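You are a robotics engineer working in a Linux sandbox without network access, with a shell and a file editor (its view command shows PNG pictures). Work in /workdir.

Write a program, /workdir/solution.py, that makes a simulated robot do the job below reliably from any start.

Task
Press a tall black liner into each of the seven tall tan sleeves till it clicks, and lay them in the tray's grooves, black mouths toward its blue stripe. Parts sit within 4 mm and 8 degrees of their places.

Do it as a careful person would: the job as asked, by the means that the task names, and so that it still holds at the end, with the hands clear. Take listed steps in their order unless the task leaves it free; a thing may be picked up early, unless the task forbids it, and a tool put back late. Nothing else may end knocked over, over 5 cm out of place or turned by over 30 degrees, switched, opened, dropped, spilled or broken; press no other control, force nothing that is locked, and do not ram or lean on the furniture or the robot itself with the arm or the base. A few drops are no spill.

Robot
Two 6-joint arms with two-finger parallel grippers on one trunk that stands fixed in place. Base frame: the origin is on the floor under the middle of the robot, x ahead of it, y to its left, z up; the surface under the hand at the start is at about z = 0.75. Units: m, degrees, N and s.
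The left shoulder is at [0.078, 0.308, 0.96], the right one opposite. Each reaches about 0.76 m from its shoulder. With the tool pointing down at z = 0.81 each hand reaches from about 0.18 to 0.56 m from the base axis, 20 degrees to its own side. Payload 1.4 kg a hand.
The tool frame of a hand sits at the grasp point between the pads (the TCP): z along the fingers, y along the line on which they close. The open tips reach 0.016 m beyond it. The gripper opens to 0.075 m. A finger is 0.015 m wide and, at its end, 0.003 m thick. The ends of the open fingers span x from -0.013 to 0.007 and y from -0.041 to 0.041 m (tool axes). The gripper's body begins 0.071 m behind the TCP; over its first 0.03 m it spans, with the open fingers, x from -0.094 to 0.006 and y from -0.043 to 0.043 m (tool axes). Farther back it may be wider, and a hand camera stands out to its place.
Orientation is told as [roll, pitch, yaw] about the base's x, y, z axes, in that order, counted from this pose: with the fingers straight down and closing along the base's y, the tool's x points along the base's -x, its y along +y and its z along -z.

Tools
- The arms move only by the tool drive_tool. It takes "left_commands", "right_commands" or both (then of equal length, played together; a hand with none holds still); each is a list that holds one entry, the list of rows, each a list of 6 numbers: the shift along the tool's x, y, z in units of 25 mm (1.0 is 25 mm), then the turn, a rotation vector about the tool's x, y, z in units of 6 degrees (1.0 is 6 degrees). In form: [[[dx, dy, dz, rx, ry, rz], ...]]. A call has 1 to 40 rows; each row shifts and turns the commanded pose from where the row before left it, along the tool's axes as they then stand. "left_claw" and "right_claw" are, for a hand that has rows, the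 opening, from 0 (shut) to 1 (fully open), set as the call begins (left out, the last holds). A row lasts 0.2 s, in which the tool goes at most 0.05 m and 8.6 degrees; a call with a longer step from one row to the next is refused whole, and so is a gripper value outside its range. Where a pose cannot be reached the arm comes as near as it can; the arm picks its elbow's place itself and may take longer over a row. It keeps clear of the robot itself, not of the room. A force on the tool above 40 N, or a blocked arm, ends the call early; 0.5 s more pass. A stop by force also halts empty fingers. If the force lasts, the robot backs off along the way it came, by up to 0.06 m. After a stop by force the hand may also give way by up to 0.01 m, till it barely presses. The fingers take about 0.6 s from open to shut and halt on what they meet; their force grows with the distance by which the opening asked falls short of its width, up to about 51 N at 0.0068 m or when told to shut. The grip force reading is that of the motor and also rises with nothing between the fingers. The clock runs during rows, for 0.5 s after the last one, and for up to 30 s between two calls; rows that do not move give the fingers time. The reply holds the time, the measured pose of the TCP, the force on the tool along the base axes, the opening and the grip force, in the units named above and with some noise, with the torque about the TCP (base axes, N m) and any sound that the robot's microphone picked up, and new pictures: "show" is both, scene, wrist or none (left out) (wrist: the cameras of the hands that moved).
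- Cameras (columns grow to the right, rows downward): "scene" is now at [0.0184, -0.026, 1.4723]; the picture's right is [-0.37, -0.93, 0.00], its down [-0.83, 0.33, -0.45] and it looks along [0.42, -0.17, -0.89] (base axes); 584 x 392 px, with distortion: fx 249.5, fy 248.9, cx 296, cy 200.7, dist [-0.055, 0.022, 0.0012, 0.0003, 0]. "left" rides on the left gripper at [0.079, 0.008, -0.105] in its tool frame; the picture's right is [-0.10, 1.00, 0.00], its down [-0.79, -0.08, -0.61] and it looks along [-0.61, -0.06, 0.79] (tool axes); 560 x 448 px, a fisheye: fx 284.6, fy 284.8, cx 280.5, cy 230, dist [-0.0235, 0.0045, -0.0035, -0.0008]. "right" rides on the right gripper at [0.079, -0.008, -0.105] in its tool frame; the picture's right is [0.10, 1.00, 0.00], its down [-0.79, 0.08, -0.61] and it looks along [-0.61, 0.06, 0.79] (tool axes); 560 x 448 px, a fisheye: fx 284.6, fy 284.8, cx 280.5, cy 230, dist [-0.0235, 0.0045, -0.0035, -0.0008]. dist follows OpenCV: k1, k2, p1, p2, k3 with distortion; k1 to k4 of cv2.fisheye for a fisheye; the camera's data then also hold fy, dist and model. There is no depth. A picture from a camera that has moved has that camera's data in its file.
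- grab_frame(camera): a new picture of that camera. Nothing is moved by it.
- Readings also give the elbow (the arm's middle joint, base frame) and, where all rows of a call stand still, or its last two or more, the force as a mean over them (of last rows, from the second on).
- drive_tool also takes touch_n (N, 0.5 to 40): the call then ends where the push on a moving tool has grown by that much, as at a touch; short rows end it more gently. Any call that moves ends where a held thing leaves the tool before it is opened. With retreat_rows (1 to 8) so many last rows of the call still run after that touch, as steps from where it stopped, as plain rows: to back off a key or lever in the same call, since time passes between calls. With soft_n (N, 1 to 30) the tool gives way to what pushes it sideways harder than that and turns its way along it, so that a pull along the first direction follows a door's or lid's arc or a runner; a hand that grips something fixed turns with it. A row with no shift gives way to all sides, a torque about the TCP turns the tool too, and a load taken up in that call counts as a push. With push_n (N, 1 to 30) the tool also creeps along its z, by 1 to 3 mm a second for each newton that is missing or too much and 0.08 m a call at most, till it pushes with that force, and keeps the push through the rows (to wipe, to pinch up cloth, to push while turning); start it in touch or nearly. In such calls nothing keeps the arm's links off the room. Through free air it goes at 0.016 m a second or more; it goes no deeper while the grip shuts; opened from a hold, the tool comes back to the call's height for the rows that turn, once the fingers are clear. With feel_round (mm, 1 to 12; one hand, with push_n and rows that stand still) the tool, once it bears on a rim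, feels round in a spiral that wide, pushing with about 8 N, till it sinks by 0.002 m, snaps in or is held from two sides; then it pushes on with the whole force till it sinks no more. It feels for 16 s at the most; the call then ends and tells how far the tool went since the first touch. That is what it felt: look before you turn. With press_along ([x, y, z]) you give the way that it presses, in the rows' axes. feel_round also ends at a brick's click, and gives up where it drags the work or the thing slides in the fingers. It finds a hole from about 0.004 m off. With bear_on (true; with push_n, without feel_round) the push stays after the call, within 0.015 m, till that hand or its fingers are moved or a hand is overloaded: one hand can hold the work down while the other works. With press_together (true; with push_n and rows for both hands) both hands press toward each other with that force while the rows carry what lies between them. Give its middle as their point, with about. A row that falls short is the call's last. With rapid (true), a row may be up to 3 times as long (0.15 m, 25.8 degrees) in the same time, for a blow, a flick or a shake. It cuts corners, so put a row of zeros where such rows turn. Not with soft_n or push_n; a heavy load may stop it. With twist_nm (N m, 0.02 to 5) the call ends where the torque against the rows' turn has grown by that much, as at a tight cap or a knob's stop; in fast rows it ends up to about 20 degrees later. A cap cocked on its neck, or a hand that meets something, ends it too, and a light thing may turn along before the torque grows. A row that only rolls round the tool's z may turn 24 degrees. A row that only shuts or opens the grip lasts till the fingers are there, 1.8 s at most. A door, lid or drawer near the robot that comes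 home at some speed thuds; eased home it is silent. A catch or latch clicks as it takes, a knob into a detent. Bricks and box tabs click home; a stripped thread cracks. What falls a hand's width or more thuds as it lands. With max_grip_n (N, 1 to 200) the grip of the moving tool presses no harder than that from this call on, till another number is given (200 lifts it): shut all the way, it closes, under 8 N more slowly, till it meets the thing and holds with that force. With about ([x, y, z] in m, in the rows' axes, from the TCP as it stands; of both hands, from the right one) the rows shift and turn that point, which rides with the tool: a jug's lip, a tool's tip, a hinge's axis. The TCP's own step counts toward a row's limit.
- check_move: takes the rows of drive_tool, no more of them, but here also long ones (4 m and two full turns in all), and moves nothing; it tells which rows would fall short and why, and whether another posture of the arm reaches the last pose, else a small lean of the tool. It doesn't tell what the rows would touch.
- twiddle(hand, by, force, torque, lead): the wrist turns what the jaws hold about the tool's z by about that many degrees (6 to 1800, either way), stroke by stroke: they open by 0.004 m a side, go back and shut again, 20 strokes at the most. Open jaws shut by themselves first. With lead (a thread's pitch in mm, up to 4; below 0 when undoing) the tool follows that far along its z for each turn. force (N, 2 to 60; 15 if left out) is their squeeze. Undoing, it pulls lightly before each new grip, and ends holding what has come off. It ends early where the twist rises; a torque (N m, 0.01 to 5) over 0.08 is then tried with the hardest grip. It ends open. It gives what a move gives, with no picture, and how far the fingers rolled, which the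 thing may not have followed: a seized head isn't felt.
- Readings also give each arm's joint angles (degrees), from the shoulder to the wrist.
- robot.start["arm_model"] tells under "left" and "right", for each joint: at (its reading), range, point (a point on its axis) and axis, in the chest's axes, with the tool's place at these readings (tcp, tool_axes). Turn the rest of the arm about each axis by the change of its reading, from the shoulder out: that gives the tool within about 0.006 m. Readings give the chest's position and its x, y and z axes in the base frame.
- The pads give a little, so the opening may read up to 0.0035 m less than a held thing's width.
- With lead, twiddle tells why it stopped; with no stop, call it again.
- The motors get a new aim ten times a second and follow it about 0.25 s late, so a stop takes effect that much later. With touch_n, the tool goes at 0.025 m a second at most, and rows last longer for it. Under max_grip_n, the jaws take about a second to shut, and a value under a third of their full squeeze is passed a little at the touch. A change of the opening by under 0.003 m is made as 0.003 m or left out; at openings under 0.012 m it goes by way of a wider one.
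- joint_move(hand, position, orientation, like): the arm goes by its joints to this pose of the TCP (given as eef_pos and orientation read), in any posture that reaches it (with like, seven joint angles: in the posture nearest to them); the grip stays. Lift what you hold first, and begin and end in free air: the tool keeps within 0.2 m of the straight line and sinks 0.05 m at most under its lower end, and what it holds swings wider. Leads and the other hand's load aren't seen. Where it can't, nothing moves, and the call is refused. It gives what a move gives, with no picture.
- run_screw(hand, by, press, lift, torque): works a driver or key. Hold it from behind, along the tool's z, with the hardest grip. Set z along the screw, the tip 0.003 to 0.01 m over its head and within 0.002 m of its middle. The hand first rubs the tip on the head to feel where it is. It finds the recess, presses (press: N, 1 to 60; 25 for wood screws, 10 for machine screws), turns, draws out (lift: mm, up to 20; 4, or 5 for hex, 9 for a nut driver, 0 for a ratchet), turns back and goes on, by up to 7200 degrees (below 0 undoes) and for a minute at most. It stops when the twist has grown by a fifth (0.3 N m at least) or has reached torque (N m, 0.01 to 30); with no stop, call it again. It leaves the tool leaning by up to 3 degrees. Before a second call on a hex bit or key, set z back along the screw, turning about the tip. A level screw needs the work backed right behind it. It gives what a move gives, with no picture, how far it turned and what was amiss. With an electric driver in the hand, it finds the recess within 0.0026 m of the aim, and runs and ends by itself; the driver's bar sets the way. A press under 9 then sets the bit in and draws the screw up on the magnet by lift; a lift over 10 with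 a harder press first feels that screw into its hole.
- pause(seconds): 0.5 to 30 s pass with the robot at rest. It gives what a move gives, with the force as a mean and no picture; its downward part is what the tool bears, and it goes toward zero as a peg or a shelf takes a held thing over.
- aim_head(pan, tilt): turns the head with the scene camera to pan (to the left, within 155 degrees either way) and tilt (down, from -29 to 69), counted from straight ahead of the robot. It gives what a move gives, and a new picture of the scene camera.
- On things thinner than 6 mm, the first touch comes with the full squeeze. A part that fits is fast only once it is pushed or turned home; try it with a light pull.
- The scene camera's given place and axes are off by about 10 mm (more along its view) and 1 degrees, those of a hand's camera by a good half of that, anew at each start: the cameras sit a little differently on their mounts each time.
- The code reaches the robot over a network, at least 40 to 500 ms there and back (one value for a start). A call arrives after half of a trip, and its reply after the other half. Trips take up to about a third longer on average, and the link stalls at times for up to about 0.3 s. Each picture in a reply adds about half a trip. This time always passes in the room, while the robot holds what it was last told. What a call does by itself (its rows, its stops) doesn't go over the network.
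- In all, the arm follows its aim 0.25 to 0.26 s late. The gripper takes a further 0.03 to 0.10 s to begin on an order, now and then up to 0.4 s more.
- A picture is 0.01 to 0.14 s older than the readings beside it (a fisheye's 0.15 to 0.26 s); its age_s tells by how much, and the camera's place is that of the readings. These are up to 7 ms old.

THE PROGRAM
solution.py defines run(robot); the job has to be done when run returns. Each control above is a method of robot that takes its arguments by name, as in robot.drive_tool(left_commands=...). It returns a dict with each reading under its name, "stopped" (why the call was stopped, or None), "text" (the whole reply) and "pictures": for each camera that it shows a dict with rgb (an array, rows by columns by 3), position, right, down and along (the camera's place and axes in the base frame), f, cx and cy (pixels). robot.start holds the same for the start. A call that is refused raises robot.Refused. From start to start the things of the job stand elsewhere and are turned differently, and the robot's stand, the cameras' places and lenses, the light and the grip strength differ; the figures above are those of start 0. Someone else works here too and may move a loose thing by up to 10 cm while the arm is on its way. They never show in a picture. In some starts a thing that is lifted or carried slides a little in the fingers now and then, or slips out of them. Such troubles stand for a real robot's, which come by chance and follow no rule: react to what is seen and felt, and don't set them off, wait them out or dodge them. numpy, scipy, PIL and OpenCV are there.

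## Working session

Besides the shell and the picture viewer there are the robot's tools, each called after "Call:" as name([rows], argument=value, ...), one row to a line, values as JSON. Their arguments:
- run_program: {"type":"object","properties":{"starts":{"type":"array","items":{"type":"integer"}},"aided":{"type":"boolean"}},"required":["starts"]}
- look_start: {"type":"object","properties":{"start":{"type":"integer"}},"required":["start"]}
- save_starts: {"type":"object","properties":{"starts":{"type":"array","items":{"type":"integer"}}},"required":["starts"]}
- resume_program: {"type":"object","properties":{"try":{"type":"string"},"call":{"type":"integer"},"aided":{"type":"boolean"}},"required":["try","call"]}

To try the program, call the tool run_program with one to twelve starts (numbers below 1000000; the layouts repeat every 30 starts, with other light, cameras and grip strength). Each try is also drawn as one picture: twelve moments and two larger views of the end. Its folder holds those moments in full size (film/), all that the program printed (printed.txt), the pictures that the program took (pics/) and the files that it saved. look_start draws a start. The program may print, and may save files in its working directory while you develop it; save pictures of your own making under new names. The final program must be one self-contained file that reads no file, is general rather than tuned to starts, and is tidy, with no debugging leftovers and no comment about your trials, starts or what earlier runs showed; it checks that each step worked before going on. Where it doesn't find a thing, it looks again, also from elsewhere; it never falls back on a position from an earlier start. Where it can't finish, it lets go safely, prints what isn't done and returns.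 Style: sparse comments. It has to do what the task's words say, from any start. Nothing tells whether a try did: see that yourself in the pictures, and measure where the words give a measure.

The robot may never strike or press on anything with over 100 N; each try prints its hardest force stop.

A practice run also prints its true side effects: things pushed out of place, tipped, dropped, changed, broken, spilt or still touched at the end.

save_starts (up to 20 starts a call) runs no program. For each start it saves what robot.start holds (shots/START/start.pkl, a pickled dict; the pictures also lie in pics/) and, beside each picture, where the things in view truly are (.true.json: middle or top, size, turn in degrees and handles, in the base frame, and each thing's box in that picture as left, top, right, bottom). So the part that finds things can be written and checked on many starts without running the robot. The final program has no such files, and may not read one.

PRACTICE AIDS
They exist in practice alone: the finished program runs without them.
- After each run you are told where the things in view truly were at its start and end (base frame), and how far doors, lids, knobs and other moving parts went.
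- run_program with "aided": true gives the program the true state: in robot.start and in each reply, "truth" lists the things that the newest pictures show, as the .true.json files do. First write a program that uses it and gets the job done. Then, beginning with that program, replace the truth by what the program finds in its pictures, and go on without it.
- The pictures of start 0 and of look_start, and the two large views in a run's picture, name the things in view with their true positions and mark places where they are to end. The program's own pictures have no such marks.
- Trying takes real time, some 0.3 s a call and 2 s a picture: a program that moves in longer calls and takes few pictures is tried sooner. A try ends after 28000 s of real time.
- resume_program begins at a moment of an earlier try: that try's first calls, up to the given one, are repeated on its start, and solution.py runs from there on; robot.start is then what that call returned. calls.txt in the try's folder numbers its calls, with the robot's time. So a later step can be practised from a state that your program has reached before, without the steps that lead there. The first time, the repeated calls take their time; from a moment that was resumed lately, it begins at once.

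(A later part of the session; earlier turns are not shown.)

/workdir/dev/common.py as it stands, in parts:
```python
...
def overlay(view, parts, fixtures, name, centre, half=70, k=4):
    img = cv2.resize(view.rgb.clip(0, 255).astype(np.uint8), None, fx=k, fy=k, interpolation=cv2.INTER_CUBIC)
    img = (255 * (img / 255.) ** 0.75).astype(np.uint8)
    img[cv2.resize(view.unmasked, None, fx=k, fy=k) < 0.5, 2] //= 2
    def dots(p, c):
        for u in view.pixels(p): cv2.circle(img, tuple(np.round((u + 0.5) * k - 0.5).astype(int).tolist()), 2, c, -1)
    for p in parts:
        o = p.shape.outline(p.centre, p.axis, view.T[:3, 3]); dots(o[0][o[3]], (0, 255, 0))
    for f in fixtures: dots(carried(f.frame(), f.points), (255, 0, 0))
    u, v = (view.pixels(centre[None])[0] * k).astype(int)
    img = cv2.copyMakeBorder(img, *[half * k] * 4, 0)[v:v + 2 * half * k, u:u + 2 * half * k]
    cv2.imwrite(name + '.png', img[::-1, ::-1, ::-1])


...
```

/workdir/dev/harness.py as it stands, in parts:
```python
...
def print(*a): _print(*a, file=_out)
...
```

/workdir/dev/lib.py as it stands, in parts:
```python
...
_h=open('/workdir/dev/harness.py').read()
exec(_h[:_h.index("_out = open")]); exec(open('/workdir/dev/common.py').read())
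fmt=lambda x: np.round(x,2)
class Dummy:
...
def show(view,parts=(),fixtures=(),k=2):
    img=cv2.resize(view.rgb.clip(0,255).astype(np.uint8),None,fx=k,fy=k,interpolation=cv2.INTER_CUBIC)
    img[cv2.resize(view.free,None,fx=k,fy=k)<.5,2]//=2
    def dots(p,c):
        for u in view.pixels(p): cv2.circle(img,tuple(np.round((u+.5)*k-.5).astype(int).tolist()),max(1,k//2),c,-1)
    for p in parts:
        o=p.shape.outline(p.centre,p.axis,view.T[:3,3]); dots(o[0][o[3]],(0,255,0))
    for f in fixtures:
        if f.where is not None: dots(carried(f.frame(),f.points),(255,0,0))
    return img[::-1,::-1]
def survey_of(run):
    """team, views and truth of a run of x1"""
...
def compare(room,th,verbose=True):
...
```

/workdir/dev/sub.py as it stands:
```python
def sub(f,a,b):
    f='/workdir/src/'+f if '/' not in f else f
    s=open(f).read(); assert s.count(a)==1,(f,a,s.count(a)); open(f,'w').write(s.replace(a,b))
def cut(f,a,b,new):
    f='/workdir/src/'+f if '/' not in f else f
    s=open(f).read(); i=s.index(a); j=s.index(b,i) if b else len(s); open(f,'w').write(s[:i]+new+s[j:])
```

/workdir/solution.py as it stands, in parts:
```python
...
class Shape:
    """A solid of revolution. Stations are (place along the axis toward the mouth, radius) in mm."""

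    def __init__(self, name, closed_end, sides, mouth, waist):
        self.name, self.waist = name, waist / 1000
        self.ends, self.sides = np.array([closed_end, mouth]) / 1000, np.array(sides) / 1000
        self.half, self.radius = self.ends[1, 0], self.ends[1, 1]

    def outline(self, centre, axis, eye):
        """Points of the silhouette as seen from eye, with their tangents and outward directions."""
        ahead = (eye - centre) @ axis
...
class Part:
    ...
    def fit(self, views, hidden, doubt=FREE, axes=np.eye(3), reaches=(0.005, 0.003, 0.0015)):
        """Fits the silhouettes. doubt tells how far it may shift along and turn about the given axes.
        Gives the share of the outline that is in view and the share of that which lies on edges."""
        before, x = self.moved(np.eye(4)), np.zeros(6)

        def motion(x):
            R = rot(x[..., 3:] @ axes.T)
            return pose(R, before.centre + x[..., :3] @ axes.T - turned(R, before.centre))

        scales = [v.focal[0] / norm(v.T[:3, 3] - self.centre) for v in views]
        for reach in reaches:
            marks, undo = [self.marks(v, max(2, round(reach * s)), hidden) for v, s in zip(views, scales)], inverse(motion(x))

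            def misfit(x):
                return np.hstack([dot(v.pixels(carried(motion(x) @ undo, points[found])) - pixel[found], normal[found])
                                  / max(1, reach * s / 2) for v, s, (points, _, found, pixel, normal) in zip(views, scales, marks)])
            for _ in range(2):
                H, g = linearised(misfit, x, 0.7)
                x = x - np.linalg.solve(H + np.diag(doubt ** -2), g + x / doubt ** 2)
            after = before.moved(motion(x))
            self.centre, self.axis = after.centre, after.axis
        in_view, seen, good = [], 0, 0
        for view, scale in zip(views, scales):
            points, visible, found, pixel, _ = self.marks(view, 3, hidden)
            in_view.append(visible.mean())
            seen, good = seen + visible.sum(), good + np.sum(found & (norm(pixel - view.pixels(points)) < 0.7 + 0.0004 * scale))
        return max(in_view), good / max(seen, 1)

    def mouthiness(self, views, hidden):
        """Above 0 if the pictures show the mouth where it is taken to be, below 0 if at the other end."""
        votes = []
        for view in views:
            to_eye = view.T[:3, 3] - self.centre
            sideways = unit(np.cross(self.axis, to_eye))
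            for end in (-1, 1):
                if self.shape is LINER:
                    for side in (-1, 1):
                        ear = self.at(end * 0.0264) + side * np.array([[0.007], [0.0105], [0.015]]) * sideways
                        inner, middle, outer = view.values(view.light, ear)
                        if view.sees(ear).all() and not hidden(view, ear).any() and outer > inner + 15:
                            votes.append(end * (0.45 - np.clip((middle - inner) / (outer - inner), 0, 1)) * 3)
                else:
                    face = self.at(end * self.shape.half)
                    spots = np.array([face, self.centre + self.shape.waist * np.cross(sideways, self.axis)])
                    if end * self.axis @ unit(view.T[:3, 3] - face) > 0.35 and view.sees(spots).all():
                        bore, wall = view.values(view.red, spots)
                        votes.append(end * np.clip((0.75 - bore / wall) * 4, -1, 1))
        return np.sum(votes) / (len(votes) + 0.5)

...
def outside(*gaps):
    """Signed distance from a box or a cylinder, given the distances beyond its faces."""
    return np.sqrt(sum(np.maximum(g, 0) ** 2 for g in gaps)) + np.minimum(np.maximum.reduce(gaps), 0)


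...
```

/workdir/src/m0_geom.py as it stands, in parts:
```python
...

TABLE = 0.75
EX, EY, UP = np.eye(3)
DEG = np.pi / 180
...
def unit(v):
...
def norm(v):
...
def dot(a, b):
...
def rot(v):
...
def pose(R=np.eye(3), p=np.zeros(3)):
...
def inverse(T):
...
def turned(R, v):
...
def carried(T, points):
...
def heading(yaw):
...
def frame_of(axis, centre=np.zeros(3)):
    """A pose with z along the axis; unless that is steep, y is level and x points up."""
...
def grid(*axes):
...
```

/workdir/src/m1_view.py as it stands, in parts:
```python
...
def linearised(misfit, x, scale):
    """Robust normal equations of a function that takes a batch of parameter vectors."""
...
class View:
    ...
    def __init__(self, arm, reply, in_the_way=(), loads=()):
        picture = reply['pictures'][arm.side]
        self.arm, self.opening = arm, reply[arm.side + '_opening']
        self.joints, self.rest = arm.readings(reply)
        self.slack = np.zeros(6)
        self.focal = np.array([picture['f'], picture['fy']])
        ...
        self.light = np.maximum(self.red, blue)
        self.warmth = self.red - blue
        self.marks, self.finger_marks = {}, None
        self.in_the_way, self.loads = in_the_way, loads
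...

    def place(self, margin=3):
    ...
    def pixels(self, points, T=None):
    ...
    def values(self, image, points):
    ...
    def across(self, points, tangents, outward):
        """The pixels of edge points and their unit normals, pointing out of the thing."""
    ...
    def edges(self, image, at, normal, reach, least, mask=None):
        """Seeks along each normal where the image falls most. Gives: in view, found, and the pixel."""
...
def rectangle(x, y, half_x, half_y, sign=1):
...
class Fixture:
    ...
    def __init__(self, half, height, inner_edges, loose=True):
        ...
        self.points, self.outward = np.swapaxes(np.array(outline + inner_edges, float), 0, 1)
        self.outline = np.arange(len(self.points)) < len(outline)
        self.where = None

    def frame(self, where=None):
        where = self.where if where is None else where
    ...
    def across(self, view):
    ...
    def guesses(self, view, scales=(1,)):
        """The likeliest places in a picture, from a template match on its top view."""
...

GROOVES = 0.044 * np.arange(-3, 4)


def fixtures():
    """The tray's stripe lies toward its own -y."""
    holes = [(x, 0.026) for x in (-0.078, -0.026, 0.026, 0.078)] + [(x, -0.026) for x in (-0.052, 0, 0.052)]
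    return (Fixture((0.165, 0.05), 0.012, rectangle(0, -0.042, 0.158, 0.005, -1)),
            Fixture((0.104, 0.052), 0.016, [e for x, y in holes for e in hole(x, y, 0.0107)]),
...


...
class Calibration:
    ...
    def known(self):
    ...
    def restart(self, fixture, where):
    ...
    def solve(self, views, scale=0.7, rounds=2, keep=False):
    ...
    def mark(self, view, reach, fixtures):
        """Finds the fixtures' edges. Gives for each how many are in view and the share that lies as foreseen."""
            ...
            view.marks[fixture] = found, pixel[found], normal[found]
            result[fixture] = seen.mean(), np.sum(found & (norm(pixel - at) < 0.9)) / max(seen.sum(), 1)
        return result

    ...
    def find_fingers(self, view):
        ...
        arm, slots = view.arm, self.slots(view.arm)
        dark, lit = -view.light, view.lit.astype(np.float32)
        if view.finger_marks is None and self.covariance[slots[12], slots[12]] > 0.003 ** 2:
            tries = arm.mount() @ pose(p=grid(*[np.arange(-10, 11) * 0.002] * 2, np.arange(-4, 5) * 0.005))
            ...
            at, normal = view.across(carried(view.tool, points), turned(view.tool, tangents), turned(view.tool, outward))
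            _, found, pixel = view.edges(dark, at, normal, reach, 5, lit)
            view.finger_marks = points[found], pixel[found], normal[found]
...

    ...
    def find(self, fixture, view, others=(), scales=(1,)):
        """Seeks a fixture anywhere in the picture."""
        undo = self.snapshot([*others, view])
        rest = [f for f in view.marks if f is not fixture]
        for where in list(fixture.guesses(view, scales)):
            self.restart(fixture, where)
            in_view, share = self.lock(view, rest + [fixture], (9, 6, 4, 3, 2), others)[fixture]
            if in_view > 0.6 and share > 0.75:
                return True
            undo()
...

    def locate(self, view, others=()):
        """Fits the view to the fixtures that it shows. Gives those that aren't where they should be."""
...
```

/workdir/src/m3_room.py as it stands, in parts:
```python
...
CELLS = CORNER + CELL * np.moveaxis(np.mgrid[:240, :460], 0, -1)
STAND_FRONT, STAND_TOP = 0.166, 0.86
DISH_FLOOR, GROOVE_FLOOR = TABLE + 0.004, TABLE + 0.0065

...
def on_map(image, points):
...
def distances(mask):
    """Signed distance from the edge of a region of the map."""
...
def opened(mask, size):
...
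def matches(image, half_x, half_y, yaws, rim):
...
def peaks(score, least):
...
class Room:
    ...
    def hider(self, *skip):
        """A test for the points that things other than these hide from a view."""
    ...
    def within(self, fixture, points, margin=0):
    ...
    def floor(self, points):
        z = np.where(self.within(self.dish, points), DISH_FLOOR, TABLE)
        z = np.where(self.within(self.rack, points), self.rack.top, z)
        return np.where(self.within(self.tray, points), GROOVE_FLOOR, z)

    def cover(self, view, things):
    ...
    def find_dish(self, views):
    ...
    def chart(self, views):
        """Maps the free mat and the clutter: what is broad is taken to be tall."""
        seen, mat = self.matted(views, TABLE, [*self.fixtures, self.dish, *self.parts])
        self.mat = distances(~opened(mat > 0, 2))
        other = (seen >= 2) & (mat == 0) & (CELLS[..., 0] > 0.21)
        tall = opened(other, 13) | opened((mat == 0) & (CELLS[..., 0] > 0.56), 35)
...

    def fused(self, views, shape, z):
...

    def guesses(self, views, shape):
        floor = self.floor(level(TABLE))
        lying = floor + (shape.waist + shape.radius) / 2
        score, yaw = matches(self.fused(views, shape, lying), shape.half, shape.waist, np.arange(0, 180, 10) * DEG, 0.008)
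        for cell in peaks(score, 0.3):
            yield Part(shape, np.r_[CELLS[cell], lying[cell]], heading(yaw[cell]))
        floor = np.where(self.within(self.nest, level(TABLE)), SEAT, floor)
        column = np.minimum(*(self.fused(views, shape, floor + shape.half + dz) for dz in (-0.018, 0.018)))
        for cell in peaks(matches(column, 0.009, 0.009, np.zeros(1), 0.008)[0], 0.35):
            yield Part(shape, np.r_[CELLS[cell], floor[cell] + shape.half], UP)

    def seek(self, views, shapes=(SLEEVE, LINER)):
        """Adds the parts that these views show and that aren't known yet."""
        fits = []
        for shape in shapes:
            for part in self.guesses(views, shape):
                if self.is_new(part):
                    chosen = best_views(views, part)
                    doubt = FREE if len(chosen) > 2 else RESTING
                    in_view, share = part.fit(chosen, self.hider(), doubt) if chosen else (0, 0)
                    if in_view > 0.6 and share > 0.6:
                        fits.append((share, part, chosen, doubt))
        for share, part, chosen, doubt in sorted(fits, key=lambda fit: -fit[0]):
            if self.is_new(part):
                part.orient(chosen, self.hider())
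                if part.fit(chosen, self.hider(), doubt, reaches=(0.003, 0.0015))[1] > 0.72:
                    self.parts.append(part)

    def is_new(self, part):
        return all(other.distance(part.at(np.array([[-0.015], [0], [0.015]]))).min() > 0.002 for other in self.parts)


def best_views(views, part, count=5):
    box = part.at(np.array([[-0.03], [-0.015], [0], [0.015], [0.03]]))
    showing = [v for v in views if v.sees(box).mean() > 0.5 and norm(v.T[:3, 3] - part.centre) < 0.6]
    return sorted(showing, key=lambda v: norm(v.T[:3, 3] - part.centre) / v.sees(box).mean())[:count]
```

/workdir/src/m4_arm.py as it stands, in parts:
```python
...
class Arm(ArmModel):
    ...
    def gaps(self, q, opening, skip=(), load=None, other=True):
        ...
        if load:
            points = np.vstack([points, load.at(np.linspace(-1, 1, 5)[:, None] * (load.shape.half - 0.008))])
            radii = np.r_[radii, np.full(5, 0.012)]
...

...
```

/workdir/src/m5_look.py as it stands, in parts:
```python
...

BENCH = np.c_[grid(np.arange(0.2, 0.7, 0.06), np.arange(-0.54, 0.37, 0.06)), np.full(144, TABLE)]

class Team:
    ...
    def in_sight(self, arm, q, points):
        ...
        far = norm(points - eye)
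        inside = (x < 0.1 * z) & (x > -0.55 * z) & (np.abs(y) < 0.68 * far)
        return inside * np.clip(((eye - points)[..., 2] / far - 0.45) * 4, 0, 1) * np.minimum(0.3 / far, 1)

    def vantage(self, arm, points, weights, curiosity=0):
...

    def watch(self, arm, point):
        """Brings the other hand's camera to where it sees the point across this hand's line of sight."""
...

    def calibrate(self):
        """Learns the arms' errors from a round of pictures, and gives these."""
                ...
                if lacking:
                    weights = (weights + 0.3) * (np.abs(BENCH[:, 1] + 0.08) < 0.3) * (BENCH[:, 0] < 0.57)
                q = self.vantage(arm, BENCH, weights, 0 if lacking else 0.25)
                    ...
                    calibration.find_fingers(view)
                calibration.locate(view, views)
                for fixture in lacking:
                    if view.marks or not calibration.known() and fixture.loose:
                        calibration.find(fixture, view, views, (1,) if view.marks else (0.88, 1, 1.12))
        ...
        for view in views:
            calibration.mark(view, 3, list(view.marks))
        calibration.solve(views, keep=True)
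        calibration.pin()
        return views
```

View /workdir/view/a.png

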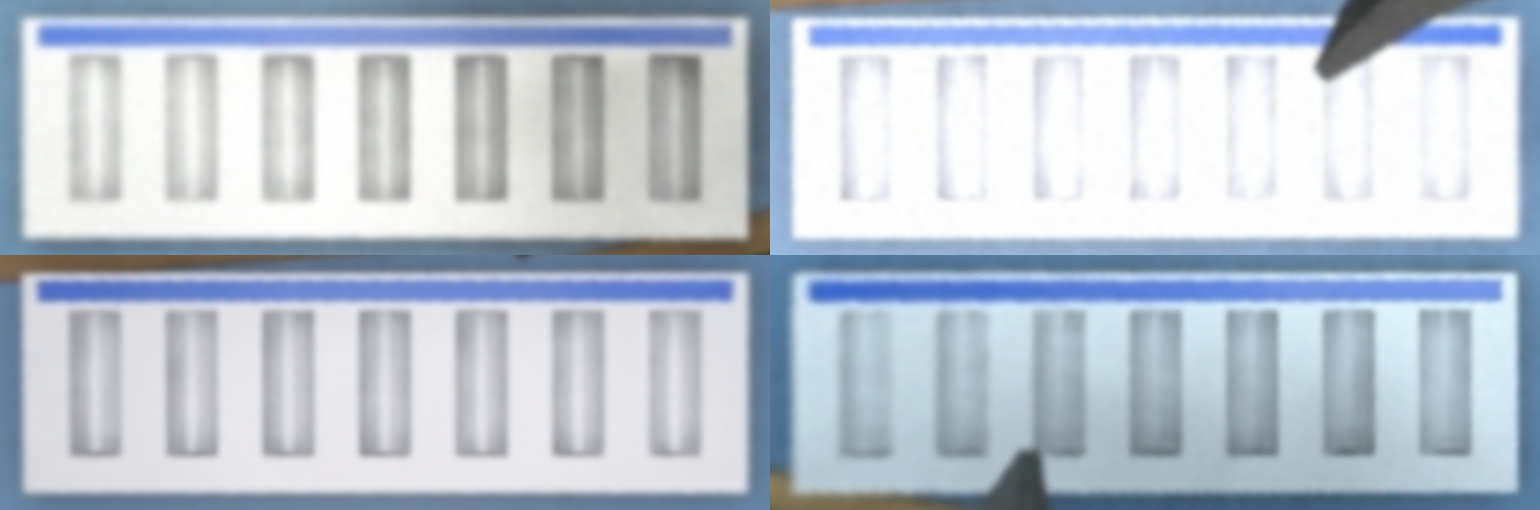

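```bash
cd /workdir/dev; cat > /tmp/ed.py <<'E'
from sub import *
# ---- fixtures: match in every direction
sub('m1_view.py', """        self.outline = np.arange(len(self.points)) < len(outline)
""", """        self.outline = np.arange(len(self.points)) < len(outline)
        ends = np.abs(self.outward[:, 0]) > 0.5
        self.groups = [g for g in (self.outline & ends, self.outline & ~ends, ~self.outline) if g.any()]
""")
sub('m1_view.py', """            result[fixture] = seen.mean(), np.sum(found & (norm(pixel - at) < 0.9)) / max(seen.sum(), 1)
""", """            good = found & (norm(pixel - at) < 0.9)
            shares = [(good[g].sum() + 2) / (seen[g].sum() + 2) + 0.15 for g in fixture.groups]
            result[fixture] = seen.mean(), min(good.sum() / max(seen.sum(), 1), *shares)
""")
sub('m1_view.py', """            if in_view > 0.6 and share > 0.75:
""", """            if in_view > 0.5 and share > 0.75 and all(view.marks[fixture][0][g].sum() > 7 for g in fixture.groups):
""")
sub('m1_view.py', "rectangle(0, -0.042, 0.158, 0.005, -1)", "rectangle(0, -0.0418, 0.158, 0.0046, -1)")
sub('m1_view.py', "GROOVES = 0.044 * np.arange(-3, 4)\n\n\n", "")
# ---- view planning
sub('m5_look.py', """BENCH = np.c_[grid(np.arange(0.2, 0.7, 0.06), np.arange(-0.54, 0.37, 0.06)), np.full(144, TABLE)]""",
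 """BENCH = grid(np.arange(0.17, 0.72, 0.06), np.arange(-0.54, 0.37, 0.06), [TABLE])""")
sub('m5_look.py', """        inside = (x < 0.1 * z) & (x > -0.55 * z) & (np.abs(y) < 0.68 * far)
        return inside * np.clip(((eye - points)[..., 2] / far - 0.45) * 4, 0, 1) * np.minimum(0.3 / far, 1)
""", """        rays = eye - points
        inside = (x < 0.1 * z) & (x > -0.55 * z) & (np.abs(y) < 0.68 * far)
        inside &= points[:, 0] + rays[..., 0] / rays[..., 2] * (STAND_TOP - TABLE) > STAND_FRONT
        return inside * np.clip((rays[..., 2] / far - 0.45) * 4, 0, 1) * np.minimum(0.3 / far, 1)
""")
sub('m5_look.py', "(weights + 0.3) *", "(weights + 0.08) *")
cut('m5_look.py', "    def watch(self", "    def calibrate", "")
sub('m5_look.py', """                calibration.locate(view, views)
                for fixture in lacking:
""", """                for fixture in calibration.locate(view, views):
                    calibration.find(fixture, view, views)
                for fixture in lacking:
""")
sub('m1_view.py', """        rest = [f for f in view.marks if f is not fixture]
        for where in list(fixture.guesses(view, scales)):
            self.restart(fixture, where)
""", """        rest = [f for f in view.marks if f is not fixture]
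        for where in list(fixture.guesses(view, scales)):
            self.restart(fixture, where)
            for other in others:
                other.marks.pop(fixture, None)
""")
sub('m5_look.py', """            calibration.mark(view, 3, list(view.marks))
        calibration.solve(views, keep=True)
""", """            result = calibration.mark(view, 2, calibration.known())
            calibration.mark(view, 3, [f for f, (_, share) in result.items() if share > 0.7])
        calibration.solve(views, keep=True)
""")
E
python /tmp/ed.py; cd ../src; cat > m2_parts.py <<'E'


# ---------------------------------------------------------------- the parts

class Shape:
    """A solid of revolution. Stations are (place along the axis toward the mouth, radius) in mm.
    Lying on the table, its middle is at the height bed and its axis rises by rake."""

    def __init__(self, name, closed_end, sides, mouth, waist, bed=11.5, rake=0):
        self.name, self.waist, self.bed, self.rake = name, waist / 1000, bed / 1000, rake
        self.ends, self.sides = np.array([closed_end, mouth]) / 1000, np.array(sides) / 1000
        self.half, self.radius = self.ends[1, 0], self.ends[1, 1]

    def outline(self, centre, axis, eye):
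        """The points of the silhouette as seen from eye, with their tangents and outward directions."""
        ahead = (eye - centre) @ axis
        aside = eye - centre - ahead * axis
        away, toward = norm(aside), unit(aside)
        s, r = np.tile(self.sides, (2, 1)).T
        angle = np.repeat([-1, 1], len(self.sides)) * np.arccos(np.minimum(r / away, 1))
        ring = (np.arange(14) + 0.5) * np.pi / 7
        for end in self.ends:
            s, r, angle = np.r_[s, np.full(14, end[0])], np.r_[r, np.full(14, end[1])], np.r_[angle, ring]
        radial = np.cos(angle)[:, None] * toward + np.sin(angle)[:, None] * np.cross(axis, toward)
        on_end = np.abs(s) > self.half - 0.002
        facing = np.cos(angle) * away - r
        shown = np.where(on_end, np.sign(s * (ahead - s)) * facing < -0.25 * away, away > 1.5 * r)
        tangents = np.where(on_end[:, None], np.cross(axis, radial), axis)
        points = centre + s[:, None] * axis + r[:, None] * radial
        rays = unit(eye - points)
        normal = unit(np.cross(rays, tangents))
        outward = normal * np.sign(dot(normal, radial + (on_end * np.sign(s))[:, None] * axis))[:, None]
        if abs(ahead) > self.half:
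            lid, size = self.ends[int(ahead > 0)]
            through = points + rays * ((lid - s) / (rays @ axis))[:, None] + 0.0003 * outward
            shown &= (s == lid) | (norm(through - centre - lid * axis) > size + 0.0001)
        return points[shown], tangents[shown], outward[shown]

    def likeness(self, view):
        if self is LINER:
            level = np.median(view.light[view.free > 0])
            return np.clip(2.4 - 4 * view.light / level, 0, 1) * np.clip(2.6 + 7 * view.warmth / (view.light + 10), 0, 1)
        return np.clip(4 * view.warmth / (view.red + 20) - 0.7, 0, 1)

    def resting(self, place, axis, floor):
        """A part that stands or lies at this place."""
        if abs(axis[2]) > 0.7:
            return Part(self, np.r_[place[:2], floor + self.half], UP * np.sign(axis[2]))
        return Part(self, np.r_[place[:2], floor + self.bed], unit(axis * [1, 1, 0]) + self.rake * UP)


BAMBOO = np.array([(-25, 11.5), (-19, 11.1), (-13, 10.9), (-7, 10.85), (-1, 11.1), (12, 11.25), (17, 11), (23, 11.5)])
SLEEVE = Shape('sleeve', (-28.8, 11.2), BAMBOO, (29, 11.5), 11.2)
LINER = Shape('liner', (-27.3, 8.6), [(s, 9.5) for s in range(-23, 20, 6)], (27.3, 11.3), 9.5, 10.5, 0.036)
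CASE = Shape('case', (-30.3, 11.2), BAMBOO - [1.5, 0], (30.3, 11.3), 11.2)
COLLAR = 0.003

FREE = np.array([0.02, 0.02, 0.004, 0.15, 0.15, 0.5])
RESTING = np.array([0.02, 0.02, 0.0004, 0.02, 0.02, 0.5])


class Part:
    """axis points to the mouth; sureness tells how plainly the pictures have shown which end that is."""

    def __init__(self, shape, centre, axis, in_hand=False, sureness=1):
        self.shape, self.centre, self.axis = shape, np.array(centre, float), unit(axis)
        self.in_hand, self.sureness, self.failures = in_hand, sureness, 0

    def moved(self, T):
        return Part(self.shape, turned(T, self.centre) + T[:3, 3], turned(T, self.axis), self.in_hand, self.sureness)

    def at(self, along):
        return self.centre + np.multiply.outer(along, self.axis)

    def stands(self):
        return abs(self.axis[2]) > 0.7

    def hull(self, margin=0):
        ring = carried(frame_of(self.axis), (self.shape.radius + margin) * heading(np.arange(12) * np.pi / 6))
        return np.vstack([self.at(s * (self.shape.half + margin)) + ring for s in (-1, 1)])

    def distance(self, points):
        d = points - self.centre
        along = d @ self.axis
        return outside(np.abs(along) - self.shape.half, np.sqrt(np.abs(dot(d, d) - along ** 2)) - self.shape.radius)

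    def marks(self, view, reach, hidden):
        """The outline's points, which are in view, which have an edge near, its pixel, and the normals."""
        points, tangents, outward = self.shape.outline(self.centre, self.axis, view.T[:3, 3])
        at, normal = view.across(points, tangents, outward)
        mask = view.unmasked if self.in_hand else view.free
        seen, found, pixel = view.edges(view.dark if self.shape is LINER else view.warmth, at, normal, reach, 4, mask)
        if self.shape is CASE:
            black = (points - self.centre) @ self.axis > CASE.half - COLLAR
            _, found[black], pixel[black] = view.edges(view.dark, at[black], normal[black], reach, 4, mask)
        seen &= ~hidden(view, points)
        return points, seen, found & seen, pixel, normal

    def fit(self, views, hidden, doubt=FREE, axes=np.eye(3), reaches=(0.005, 0.003, 0.0015)):
        """Fits the silhouettes. doubt tells how far it may shift along and turn about the given axes.
        Gives the share of the outline that is in view and the share of that which lies on edges."""
        before, x = self.moved(np.eye(4)), np.zeros(6)

        def motion(x):
            R = rot(x[..., 3:] @ axes.T)
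            return pose(R, before.centre + x[..., :3] @ axes.T - turned(R, before.centre))

        scales = [v.focal[0] / norm(v.T[:3, 3] - self.centre) for v in views]
        for reach in reaches:
            marks = [self.marks(v, max(2, round(reach * s)), hidden) for v, s in zip(views, scales)]
            undo = inverse(motion(x))

            def misfit(x):
                return np.hstack([dot(v.pixels(carried(motion(x) @ undo, points[found])) - pixel[found], normal[found])
                                  / max(1, reach * s / 2)
                                  for v, s, (points, _, found, pixel, normal) in zip(views, scales, marks)])
            for _ in range(2):
                H, g = linearised(misfit, x, 0.7)
                x = x - np.linalg.solve(H + np.diag(doubt ** -2), g + x / doubt ** 2)
            after = before.moved(motion(x))
            self.centre, self.axis = after.centre, after.axis
        return self.agreement(views, hidden)

    def agreement(self, views, hidden):
        in_view, seen, good = 0, np.zeros(2), np.zeros(2)
        for view in views:
            points, visible, found, pixel, _ = self.marks(view, 3, hidden)
            tolerance = 0.7 + 0.0004 * view.focal[0] / norm(view.T[:3, 3] - self.centre)
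            on_end = (np.abs((points - self.centre) @ self.axis) > self.shape.half - 0.002).astype(int)
            in_view = max(in_view, visible.mean())
            np.add.at(seen, on_end, visible)
            np.add.at(good, on_end, found & (norm(pixel - view.pixels(points)) < tolerance))
        return in_view, min(good.sum() / max(seen.sum(), 1), (good[1] + 1) / (seen[1] + 1) + 0.25)

    def refit(self, views, hidden, doubt, nudges, axes=np.eye(3)):
        """Like fit, but where that fails it begins anew from each nudge. Leaves the part alone if none helps."""
        results = []
        for x in np.vstack([np.zeros(6), nudges]):
            trial = Part(self.shape, self.centre + axes @ x[:3], rot(axes @ x[3:]) @ self.axis, self.in_hand)
            in_view, share = trial.fit(views, hidden, doubt, axes, (0.004, 0.0025, 0.0012))
            results.append((share * min(1, in_view / 0.4) - 0.05 * x.any(), in_view, share, trial))
            if results[-1][0] > 0.8:
                break
        _, in_view, share, best = max(results, key=lambda result: result[0])
        if in_view > 0.25 and share > 0.6:
            self.centre, self.axis = best.centre, best.axis
            return True
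        return False

    def end_votes(self, view, hidden, end):
        """Numbers above 0 where this end looks like the mouth, below 0 where it doesn't."""
        shape, face = self.shape, self.at(end * self.shape.half)
        to_eye = unit(view.T[:3, 3] - face)
        sideways, facing = unit(np.cross(self.axis, to_eye)), end * self.axis @ to_eye
        back = np.cross(sideways, self.axis)
        mask = view.unmasked if self.in_hand else view.free

        def shown(image, points):
            lifted = points + 0.002 * to_eye
            clear = (view.values(mask, points) > 0.99).all() and not hidden(view, lifted).any()
            return view.values(image, points) if clear else np.full(len(points), np.nan)

        if shape is LINER:
            for side in (-1, 1):
                ear = self.at(end * 0.0264) + np.outer([0.007, 0.0105, 0.015], side * sideways)
                inner, middle, outer = shown(view.light, ear)
                if outer > inner + 15:
                    yield (0.45 - np.clip((middle - inner) / (outer - inner), 0, 1)) * 3
        elif shape is CASE:
            spots = face + (0.011 if facing < 0.3 else 0.005) * back - (facing < 0.3) * 0.001 * end * self.axis
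            tip, wall = shown(view.warmth, np.array([spots, self.centre + shape.waist * back]))
            if wall > 20 and facing > -0.3:
                yield np.clip(1.8 - 4 * tip / wall, -1, 1)
        elif facing > 0.35:
            rim = face + 0.0103 * (heading(np.arange(8) * np.pi / 4) @ np.array([sideways, back, UP]))
            bore = shown(view.red, face + np.outer([-0.004, 0, 0.004], back)).min()
            wall = shown(view.red, rim if self.stands() else self.at(end * np.array([0.01, 0.02])) + shape.waist * UP)
            if np.isfinite(bore + wall.sum()):
                yield np.clip(((0.9 if self.stands() else 0.5) - bore / np.median(wall)) * 6, -1, 1)

    def mouthiness(self, views, hidden):
        """Above 0 if the pictures show the mouth where it is taken to be, below 0 if at the other end."""
        votes = [end * vote for view in views for end in (-1, 1) for vote in self.end_votes(view, hidden, end)]
        return np.sum(votes) / (len(votes) + 0.5)

    def orient(self, views, hidden):
        self.sureness = self.mouthiness(views, hidden)
        if self.sureness < 0:
            self.axis, self.sureness = -self.axis, -self.sureness


def outside(*gaps):
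    """Signed distance from a box or a cylinder, given the distances beyond its faces."""
    return np.sqrt(sum(np.maximum(g, 0) ** 2 for g in gaps)) + np.minimum(np.maximum.reduce(gaps), 0)
E
cd ../dev; cat > /tmp/ed.py <<'E'
from sub import *
sub('m1_view.py', "        self.warmth = self.red - blue\n", "        self.warmth, self.dark = self.red - blue, -self.light\n")
sub('m1_view.py', "        dark, lit = -view.light, view.lit.astype(np.float32)\n", "        lit = view.lit.astype(np.float32)\n")
sub('m1_view.py', "view.edges(dark, at, normal, reach, 5, lit)", "view.edges(view.dark, at, normal, reach, 5, lit)")
sub('m3_room.py', "DISH_FLOOR, GROOVE_FLOOR = TABLE + 0.004, TABLE + 0.0065", "DISH_FLOOR, GROOVE_FLOOR, NEST_FLOOR = TABLE + 0.004, TABLE + 0.004, TABLE + 0.008")
sub('m3_room.py', """        z = np.where(self.within(self.rack, points), self.rack.top, z)
""", """        z = np.where(self.within(self.rack, points), self.rack.top, z)
        z = np.where(self.within(self.nest, points, -0.02), NEST_FLOOR, z)
""")
sub('m3_room.py', """        self.mat = distances(~opened(mat > 0, 2))
""", """        vacated = np.any([part.distance(level(part.centre[2])) < 0.012 for part in self.parts], 0)
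        self.mat = distances(~opened((mat > 0) | vacated & (self.floor(level(TABLE)) == TABLE), 2))
""")
cut('m3_room.py', "    def guesses(self, views, shape):", "def best_views", '''    def guesses(self, views, shape):
        floor = self.floor(level(TABLE))
        lying = floor + shape.bed
        score, yaw = matches(self.fused(views, shape, lying), shape.half, shape.waist, np.arange(0, 180, 10) * DEG, 0.008)
        for cell in peaks(score, 0.3):
            yield Part(shape, np.r_[CELLS[cell], lying[cell]], heading(yaw[cell]))
        column = np.minimum(*(self.fused(views, shape, floor + shape.half + dz) for dz in (-0.018, 0.018)))
        for cell in peaks(matches(column, 0.009, 0.009, np.zeros(1), 0.008)[0], 0.35):
            yield Part(shape, np.r_[CELLS[cell], floor[cell] + shape.half], UP)

    def measure(self, part, views):
        """Fits a part freely, then as if it stood or lay flat if that does as well. Gives the share that fits."""
        hidden, reaches = self.hider(part), (0.003, 0.0015)
        in_view, share = part.fit(views, hidden, FREE if len(views) > 1 else RESTING, reaches=reaches)
        flat = part.shape.resting(part.centre, part.axis, self.floor(part.centre))
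        flat_share = flat.fit(views, hidden, RESTING, reaches=reaches)[1]
        if flat_share > share - 0.07:
            part.centre, part.axis, share = flat.centre, flat.axis, flat_share
        return share if in_view > 0.3 else 0

    def seek(self, views, shape):
        """Parts of this shape that the views show and that aren't known yet, the best first."""
        fits = []
        for part in self.guesses(views, shape):
            chosen = best_views(views, part)
            if chosen and self.is_new(part) and on_map(self.mat_near, part.centre):
                in_view, share = part.fit(chosen, self.hider(), FREE if len(chosen) > 2 else RESTING)
                if in_view > 0.5 and share > 0.5:
                    fits.append((share, part, chosen))
        for _, part, chosen in sorted(fits, key=lambda fit: -fit[0]):
            if self.is_new(part):
                yield part, chosen

    def count(self, *shapes):
        return sum(part.shape in shapes for part in self.parts)

    def take_stock(self, views, held):
        """Checks the known parts against the views and seeks those that are missing."""
        self.find_dish(views)
        cases = self.count(CASE)
        for part in list(self.parts):
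            chosen = best_views(views, part)
            if chosen and part.agreement(chosen, self.hider(part))[0] > 0.5 and self.measure(part, chosen) < 0.65:
                self.parts.remove(part)
        for shape in (SLEEVE, LINER):
            for part, chosen in self.seek(views, shape):
                if self.count(shape, CASE) + (held in (shape, CASE)) >= WANTED:
                    break
                if shape is SLEEVE and self.count(CASE) < cases:
                    part = self.as_case(part, chosen) or part
                part.orient(chosen, self.hider())
                if self.measure(part, chosen) > 0.7:
                    self.parts.append(part)
        self.chart(views)

    def as_case(self, sleeve, views):
        """The case that this tan thing is, if it has a black collar."""
        trials = [Part(CASE, sleeve.at(end * COLLAR / 2), end * sleeve.axis) for end in (-1, 1)]
        collars = [np.mean([vote for view in views for vote in case.end_votes(view, self.hider(), 1)] or [0])
                   for case in trials]
        return trials[np.argmax(collars)] if max(collars) > 0.2 else None

    def is_new(self, part):
        return all(other.distance(part.at(np.array([-0.015, 0, 0.015]))).min() > 0.002 for other in self.parts)


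''')
sub('m3_room.py', " and on_map(self.mat_near, part.centre)", "")
sub('m3_room.py', "box = part.at(np.array([[-0.03], [-0.015], [0], [0.015], [0.03]]))", "box = part.at(np.linspace(-0.03, 0.03, 5))")
sub('m0_geom.py', "TABLE = 0.75\n", "WANTED = 7\nTABLE = 0.75\n")
sub('m4_arm.py', "load.at(np.linspace(-1, 1, 5)[:, None] * (load.shape.half - 0.008))", "load.at(np.linspace(-1, 1, 5) * (load.shape.half - 0.008))")
sub('/workdir/dev/lib.py', "dots(o[0][o[3]],(0,255,0))", "dots(o[0],(0,255,0))")
sub('/workdir/dev/common.py', "dots(o[0][o[3]], (0, 255, 0))", "dots(o[0], (0, 255, 0))")
E
python /tmp/ed.py; cat > a9.py <<'E'
from lib import *
for s in [2,3,4,5,6,9,10,11]:
    team,views,th=survey_of(f'023_start{s}')
    room=team.room; room.parts=[]; t0=time.time(); room.take_stock(views,None)
    print(s,len(room.parts),round(time.time()-t0,1),' '.join(f'{n[-1]}:{e:.1f}/{a:.0f}/{t:.0f}' for n,e,a,t in compare(team.room,th)))
    print('    ',fmt([p.sureness for p in room.parts]))
E
python a9.py
```

```text
Traceback (most recent call last):
  File "/tmp/ed.py", line 1, in <module>
    from sub import *
ModuleNotFoundError: No module named 'sub'
Traceback (most recent call last):
  File "/tmp/ed.py", line 1, in <module>
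    from sub import *
ModuleNotFoundError: No module named 'sub'
Traceback (most recent call last):
  File "/workdir/dev/a9.py", line 4, in <module>
    room=team.room; room.parts=[]; t0=time.time(); room.take_stock(views,None)
                                                   ^^^^^^^^^^^^^^^
AttributeError: 'Room' object has no attribute 'take_stock'
```

```bash
cd /workdir/dev; export PYTHONPATH=/workdir/dev; python /tmp/ed.py; python - <<'E'
from sub import *
sub('m1_view.py', """        self.outline = np.arange(len(self.points)) < len(outline)
""", """        self.outline = np.arange(len(self.points)) < len(outline)
        ends = np.abs(self.outward[:, 0]) > 0.5
        self.groups = [g for g in (self.outline & ends, self.outline & ~ends, ~self.outline) if g.any()]
""")
sub('m1_view.py', """            result[fixture] = seen.mean(), np.sum(found & (norm(pixel - at) < 0.9)) / max(seen.sum(), 1)
""", """            good = found & (norm(pixel - at) < 0.9)
            shares = [(good[g].sum() + 2) / (seen[g].sum() + 2) + 0.15 for g in fixture.groups]
            result[fixture] = seen.mean(), min(good.sum() / max(seen.sum(), 1), *shares)
""")
sub('m1_view.py', """            if in_view > 0.6 and share > 0.75:
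""", """            if in_view > 0.5 and share > 0.75 and all(view.marks[fixture][0][g].sum() > 7 for g in fixture.groups):
""")
sub('m1_view.py', "rectangle(0, -0.042, 0.158, 0.005, -1)", "rectangle(0, -0.0418, 0.158, 0.0046, -1)")
sub('m1_view.py', "GROOVES = 0.044 * np.arange(-3, 4)\n\n\n", "")
sub('m5_look.py', """BENCH = np.c_[grid(np.arange(0.2, 0.7, 0.06), np.arange(-0.54, 0.37, 0.06)), np.full(144, TABLE)]""",
 """BENCH = grid(np.arange(0.17, 0.72, 0.06), np.arange(-0.54, 0.37, 0.06), [TABLE])""")
sub('m5_look.py', """        inside = (x < 0.1 * z) & (x > -0.55 * z) & (np.abs(y) < 0.68 * far)
        return inside * np.clip(((eye - points)[..., 2] / far - 0.45) * 4, 0, 1) * np.minimum(0.3 / far, 1)
""", """        rays = eye - points
        inside = (x < 0.1 * z) & (x > -0.55 * z) & (np.abs(y) < 0.68 * far)
        inside &= points[:, 0] + rays[..., 0] / rays[..., 2] * (STAND_TOP - TABLE) > STAND_FRONT
        return inside * np.clip((rays[..., 2] / far - 0.45) * 4, 0, 1) * np.minimum(0.3 / far, 1)
""")
sub('m5_look.py', "(weights + 0.3) *", "(weights + 0.08) *")
cut('m5_look.py', "    def watch(self", "    def calibrate", "")
sub('m5_look.py', """                calibration.locate(view, views)
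                for fixture in lacking:
""", """                for fixture in calibration.locate(view, views):
                    calibration.find(fixture, view, views)
                for fixture in lacking:
""")
sub('m1_view.py', """            self.restart(fixture, where)
            in_view""", """            self.restart(fixture, where)
            for other in others:
                other.marks.pop(fixture, None)
            in_view""")
sub('m5_look.py', """            calibration.mark(view, 3, list(view.marks))
        calibration.solve(views, keep=True)
""", """            result = calibration.mark(view, 2, calibration.known())
            calibration.mark(view, 3, [f for f, (_, share) in result.items() if share > 0.7])
        calibration.solve(views, keep=True)
""")
E
python a9.py
```

```text
Traceback (most recent call last):
  File "/workdir/dev/a9.py", line 1, in <module>
    from lib import *
  File "/workdir/dev/lib.py", line 4, in <module>
    exec(compile(src,'/tmp/joined.py','exec'))
    ~~~~^^^^^^^^^^^^^^^^^^^^^^^^^^^^^^^^^^^^^^
  File "/tmp/joined.py", line 6, in <module>
    import cv2
ModuleNotFoundError: No module named 'cv2'
```

```bash
cd /workdir/dev; echo $PYTHONPATH; python a9.py
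```

```text
2 14 2.7 e:1.2/0/0 e:1.0/0/0 e:1.1/0/0 e:0.9/0/0 e:0.7/0/0 e:1.2/-89/-1 e:0.6/-89/-0 r:0.8/180/-0 r:1.0/-180/1 r:0.4/-180/-1 r:0.4/180/0 r:0.9/180/0 r:1.0/-180/0 r:0.6/-180/0
     [0.91 0.89 0.89 0.91 0.91 0.47 0.36 0.4  0.36 0.4  0.32 0.42 0.66 0.26]
3 14 2.9 e:0.6/0/0 e:0.6/0/0 e:0.3/0/1 e:0.3/0/0 e:0.4/0/1 e:0.4/-90/-0 e:0.2/-90/-0 r:0.4/-180/-0 r:0.6/-180/-1 r:1.0/-179/-1 r:0.5/-180/1 r:0.6/180/-1 r:0.4/-179/-1 r:0.6/-97/-0
     [0.91 0.91 0.91 0.89 0.91 0.63 0.8  0.51 0.73 0.38 0.35 0.3  0.45 0.76]
4 14 2.9 e:1.1/0/0 e:1.2/0/0 e:0.9/0/0 e:0.9/0/0 e:0.9/0/0 e:0.5/-90/-0 e:0.7/-90/-0 r:0.5/-179/0 r:1.0/-179/-0 r:0.4/-179/-1 r:0.8/180/-1 r:0.5/180/-1 r:1.2/180/2 r:1.2/-179/-0
     [0.91 0.91 0.91 0.91 0.84 0.43 0.31 0.42 0.42 0.42 0.33 0.31 0.29 0.39]
5 14 2.9 e:1.1/0/0 e:1.2/0/0 e:1.0/0/0 e:1.1/0/0 e:0.7/0/0 e:0.6/-90/-0 e:0.5/-90/0 r:0.3/-180/-1 r:1.0/-180/-0 r:0.5/180/2 r:0.5/-97/1 r:0.5/-97/-2 r:0.6/179/-1 r:0.7/180/-2
     [0.91 0.89 0.47 0.86 0.91 0.11 0.89 0.41 0.58 0.39 0.53 0.32 0.33 0.28]
6 14 2.8 e:1.4/0/0 e:0.4/0/0 e:0.9/0/0 e:0.9/0/0 e:0.9/0/0 e:1.1/-89/-0 e:0.3/-89/-1 r:0.9/-179/1 r:0.7/179/1 r:0.5/180/1 r:0.7/179/1 r:0.7/180/1 r:0.8/180/0 r:1.0/179/-1
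     [0.91 0.91 0.86 0.91 0.91 0.85 0.71 0.55 0.4  0.28 0.42 0.42 0.47 0.24]
9 14 2.9 e:0.8/0/0 e:0.9/0/0 e:0.5/0/0 e:0.6/0/0 e:0.6/0/0 e:0.3/-90/-0 e:0.3/-90/0 r:0.3/-180/-0 r:0.8/-180/-0 r:0.3/-180/-1 r:0.5/179/-1 r:0.3/-180/0 r:0.5/-179/-0 r:0.4/-179/-0
     [0.89 0.91 0.89 0.29 0.91 0.29 0.89 0.48 0.65 0.5  0.47 0.5  0.61 0.36]
10 14 3.0 e:0.8/0/0 e:0.6/0/0 e:0.3/0/0 e:1.2/0/0 e:0.7/0/1 e:0.8/-90/-1 e:0.8/-90/-1 r:1.4/-177/-2 r:0.5/-180/0 r:1.0/179/-2 r:0.9/179/-2 r:1.0/178/-1 r:1.5/-178/-1 r:1.2/-180/-0
     [0.7  0.91 0.91 0.91 0.89 0.91 0.81 0.43 0.25 0.35 0.18 0.19 0.36 0.28]
11 14 3.1 e:0.5/0/0 e:0.5/0/0 e:0.5/0/1 e:0.5/0/0 e:0.9/0/1 e:0.3/-90/0 e:0.9/-90/0 r:0.8/180/1 r:0.3/-179/-0 r:0.7/-180/0 r:0.7/179/1 r:0.6/179/1 r:0.6/-180/0 r:0.3/-180/-0
     [0.91 0.91 0.91 0.91 0.89 0.35 0.54 0.35 0.44 0.4  0.4  0.45 0.34 0.52]
```

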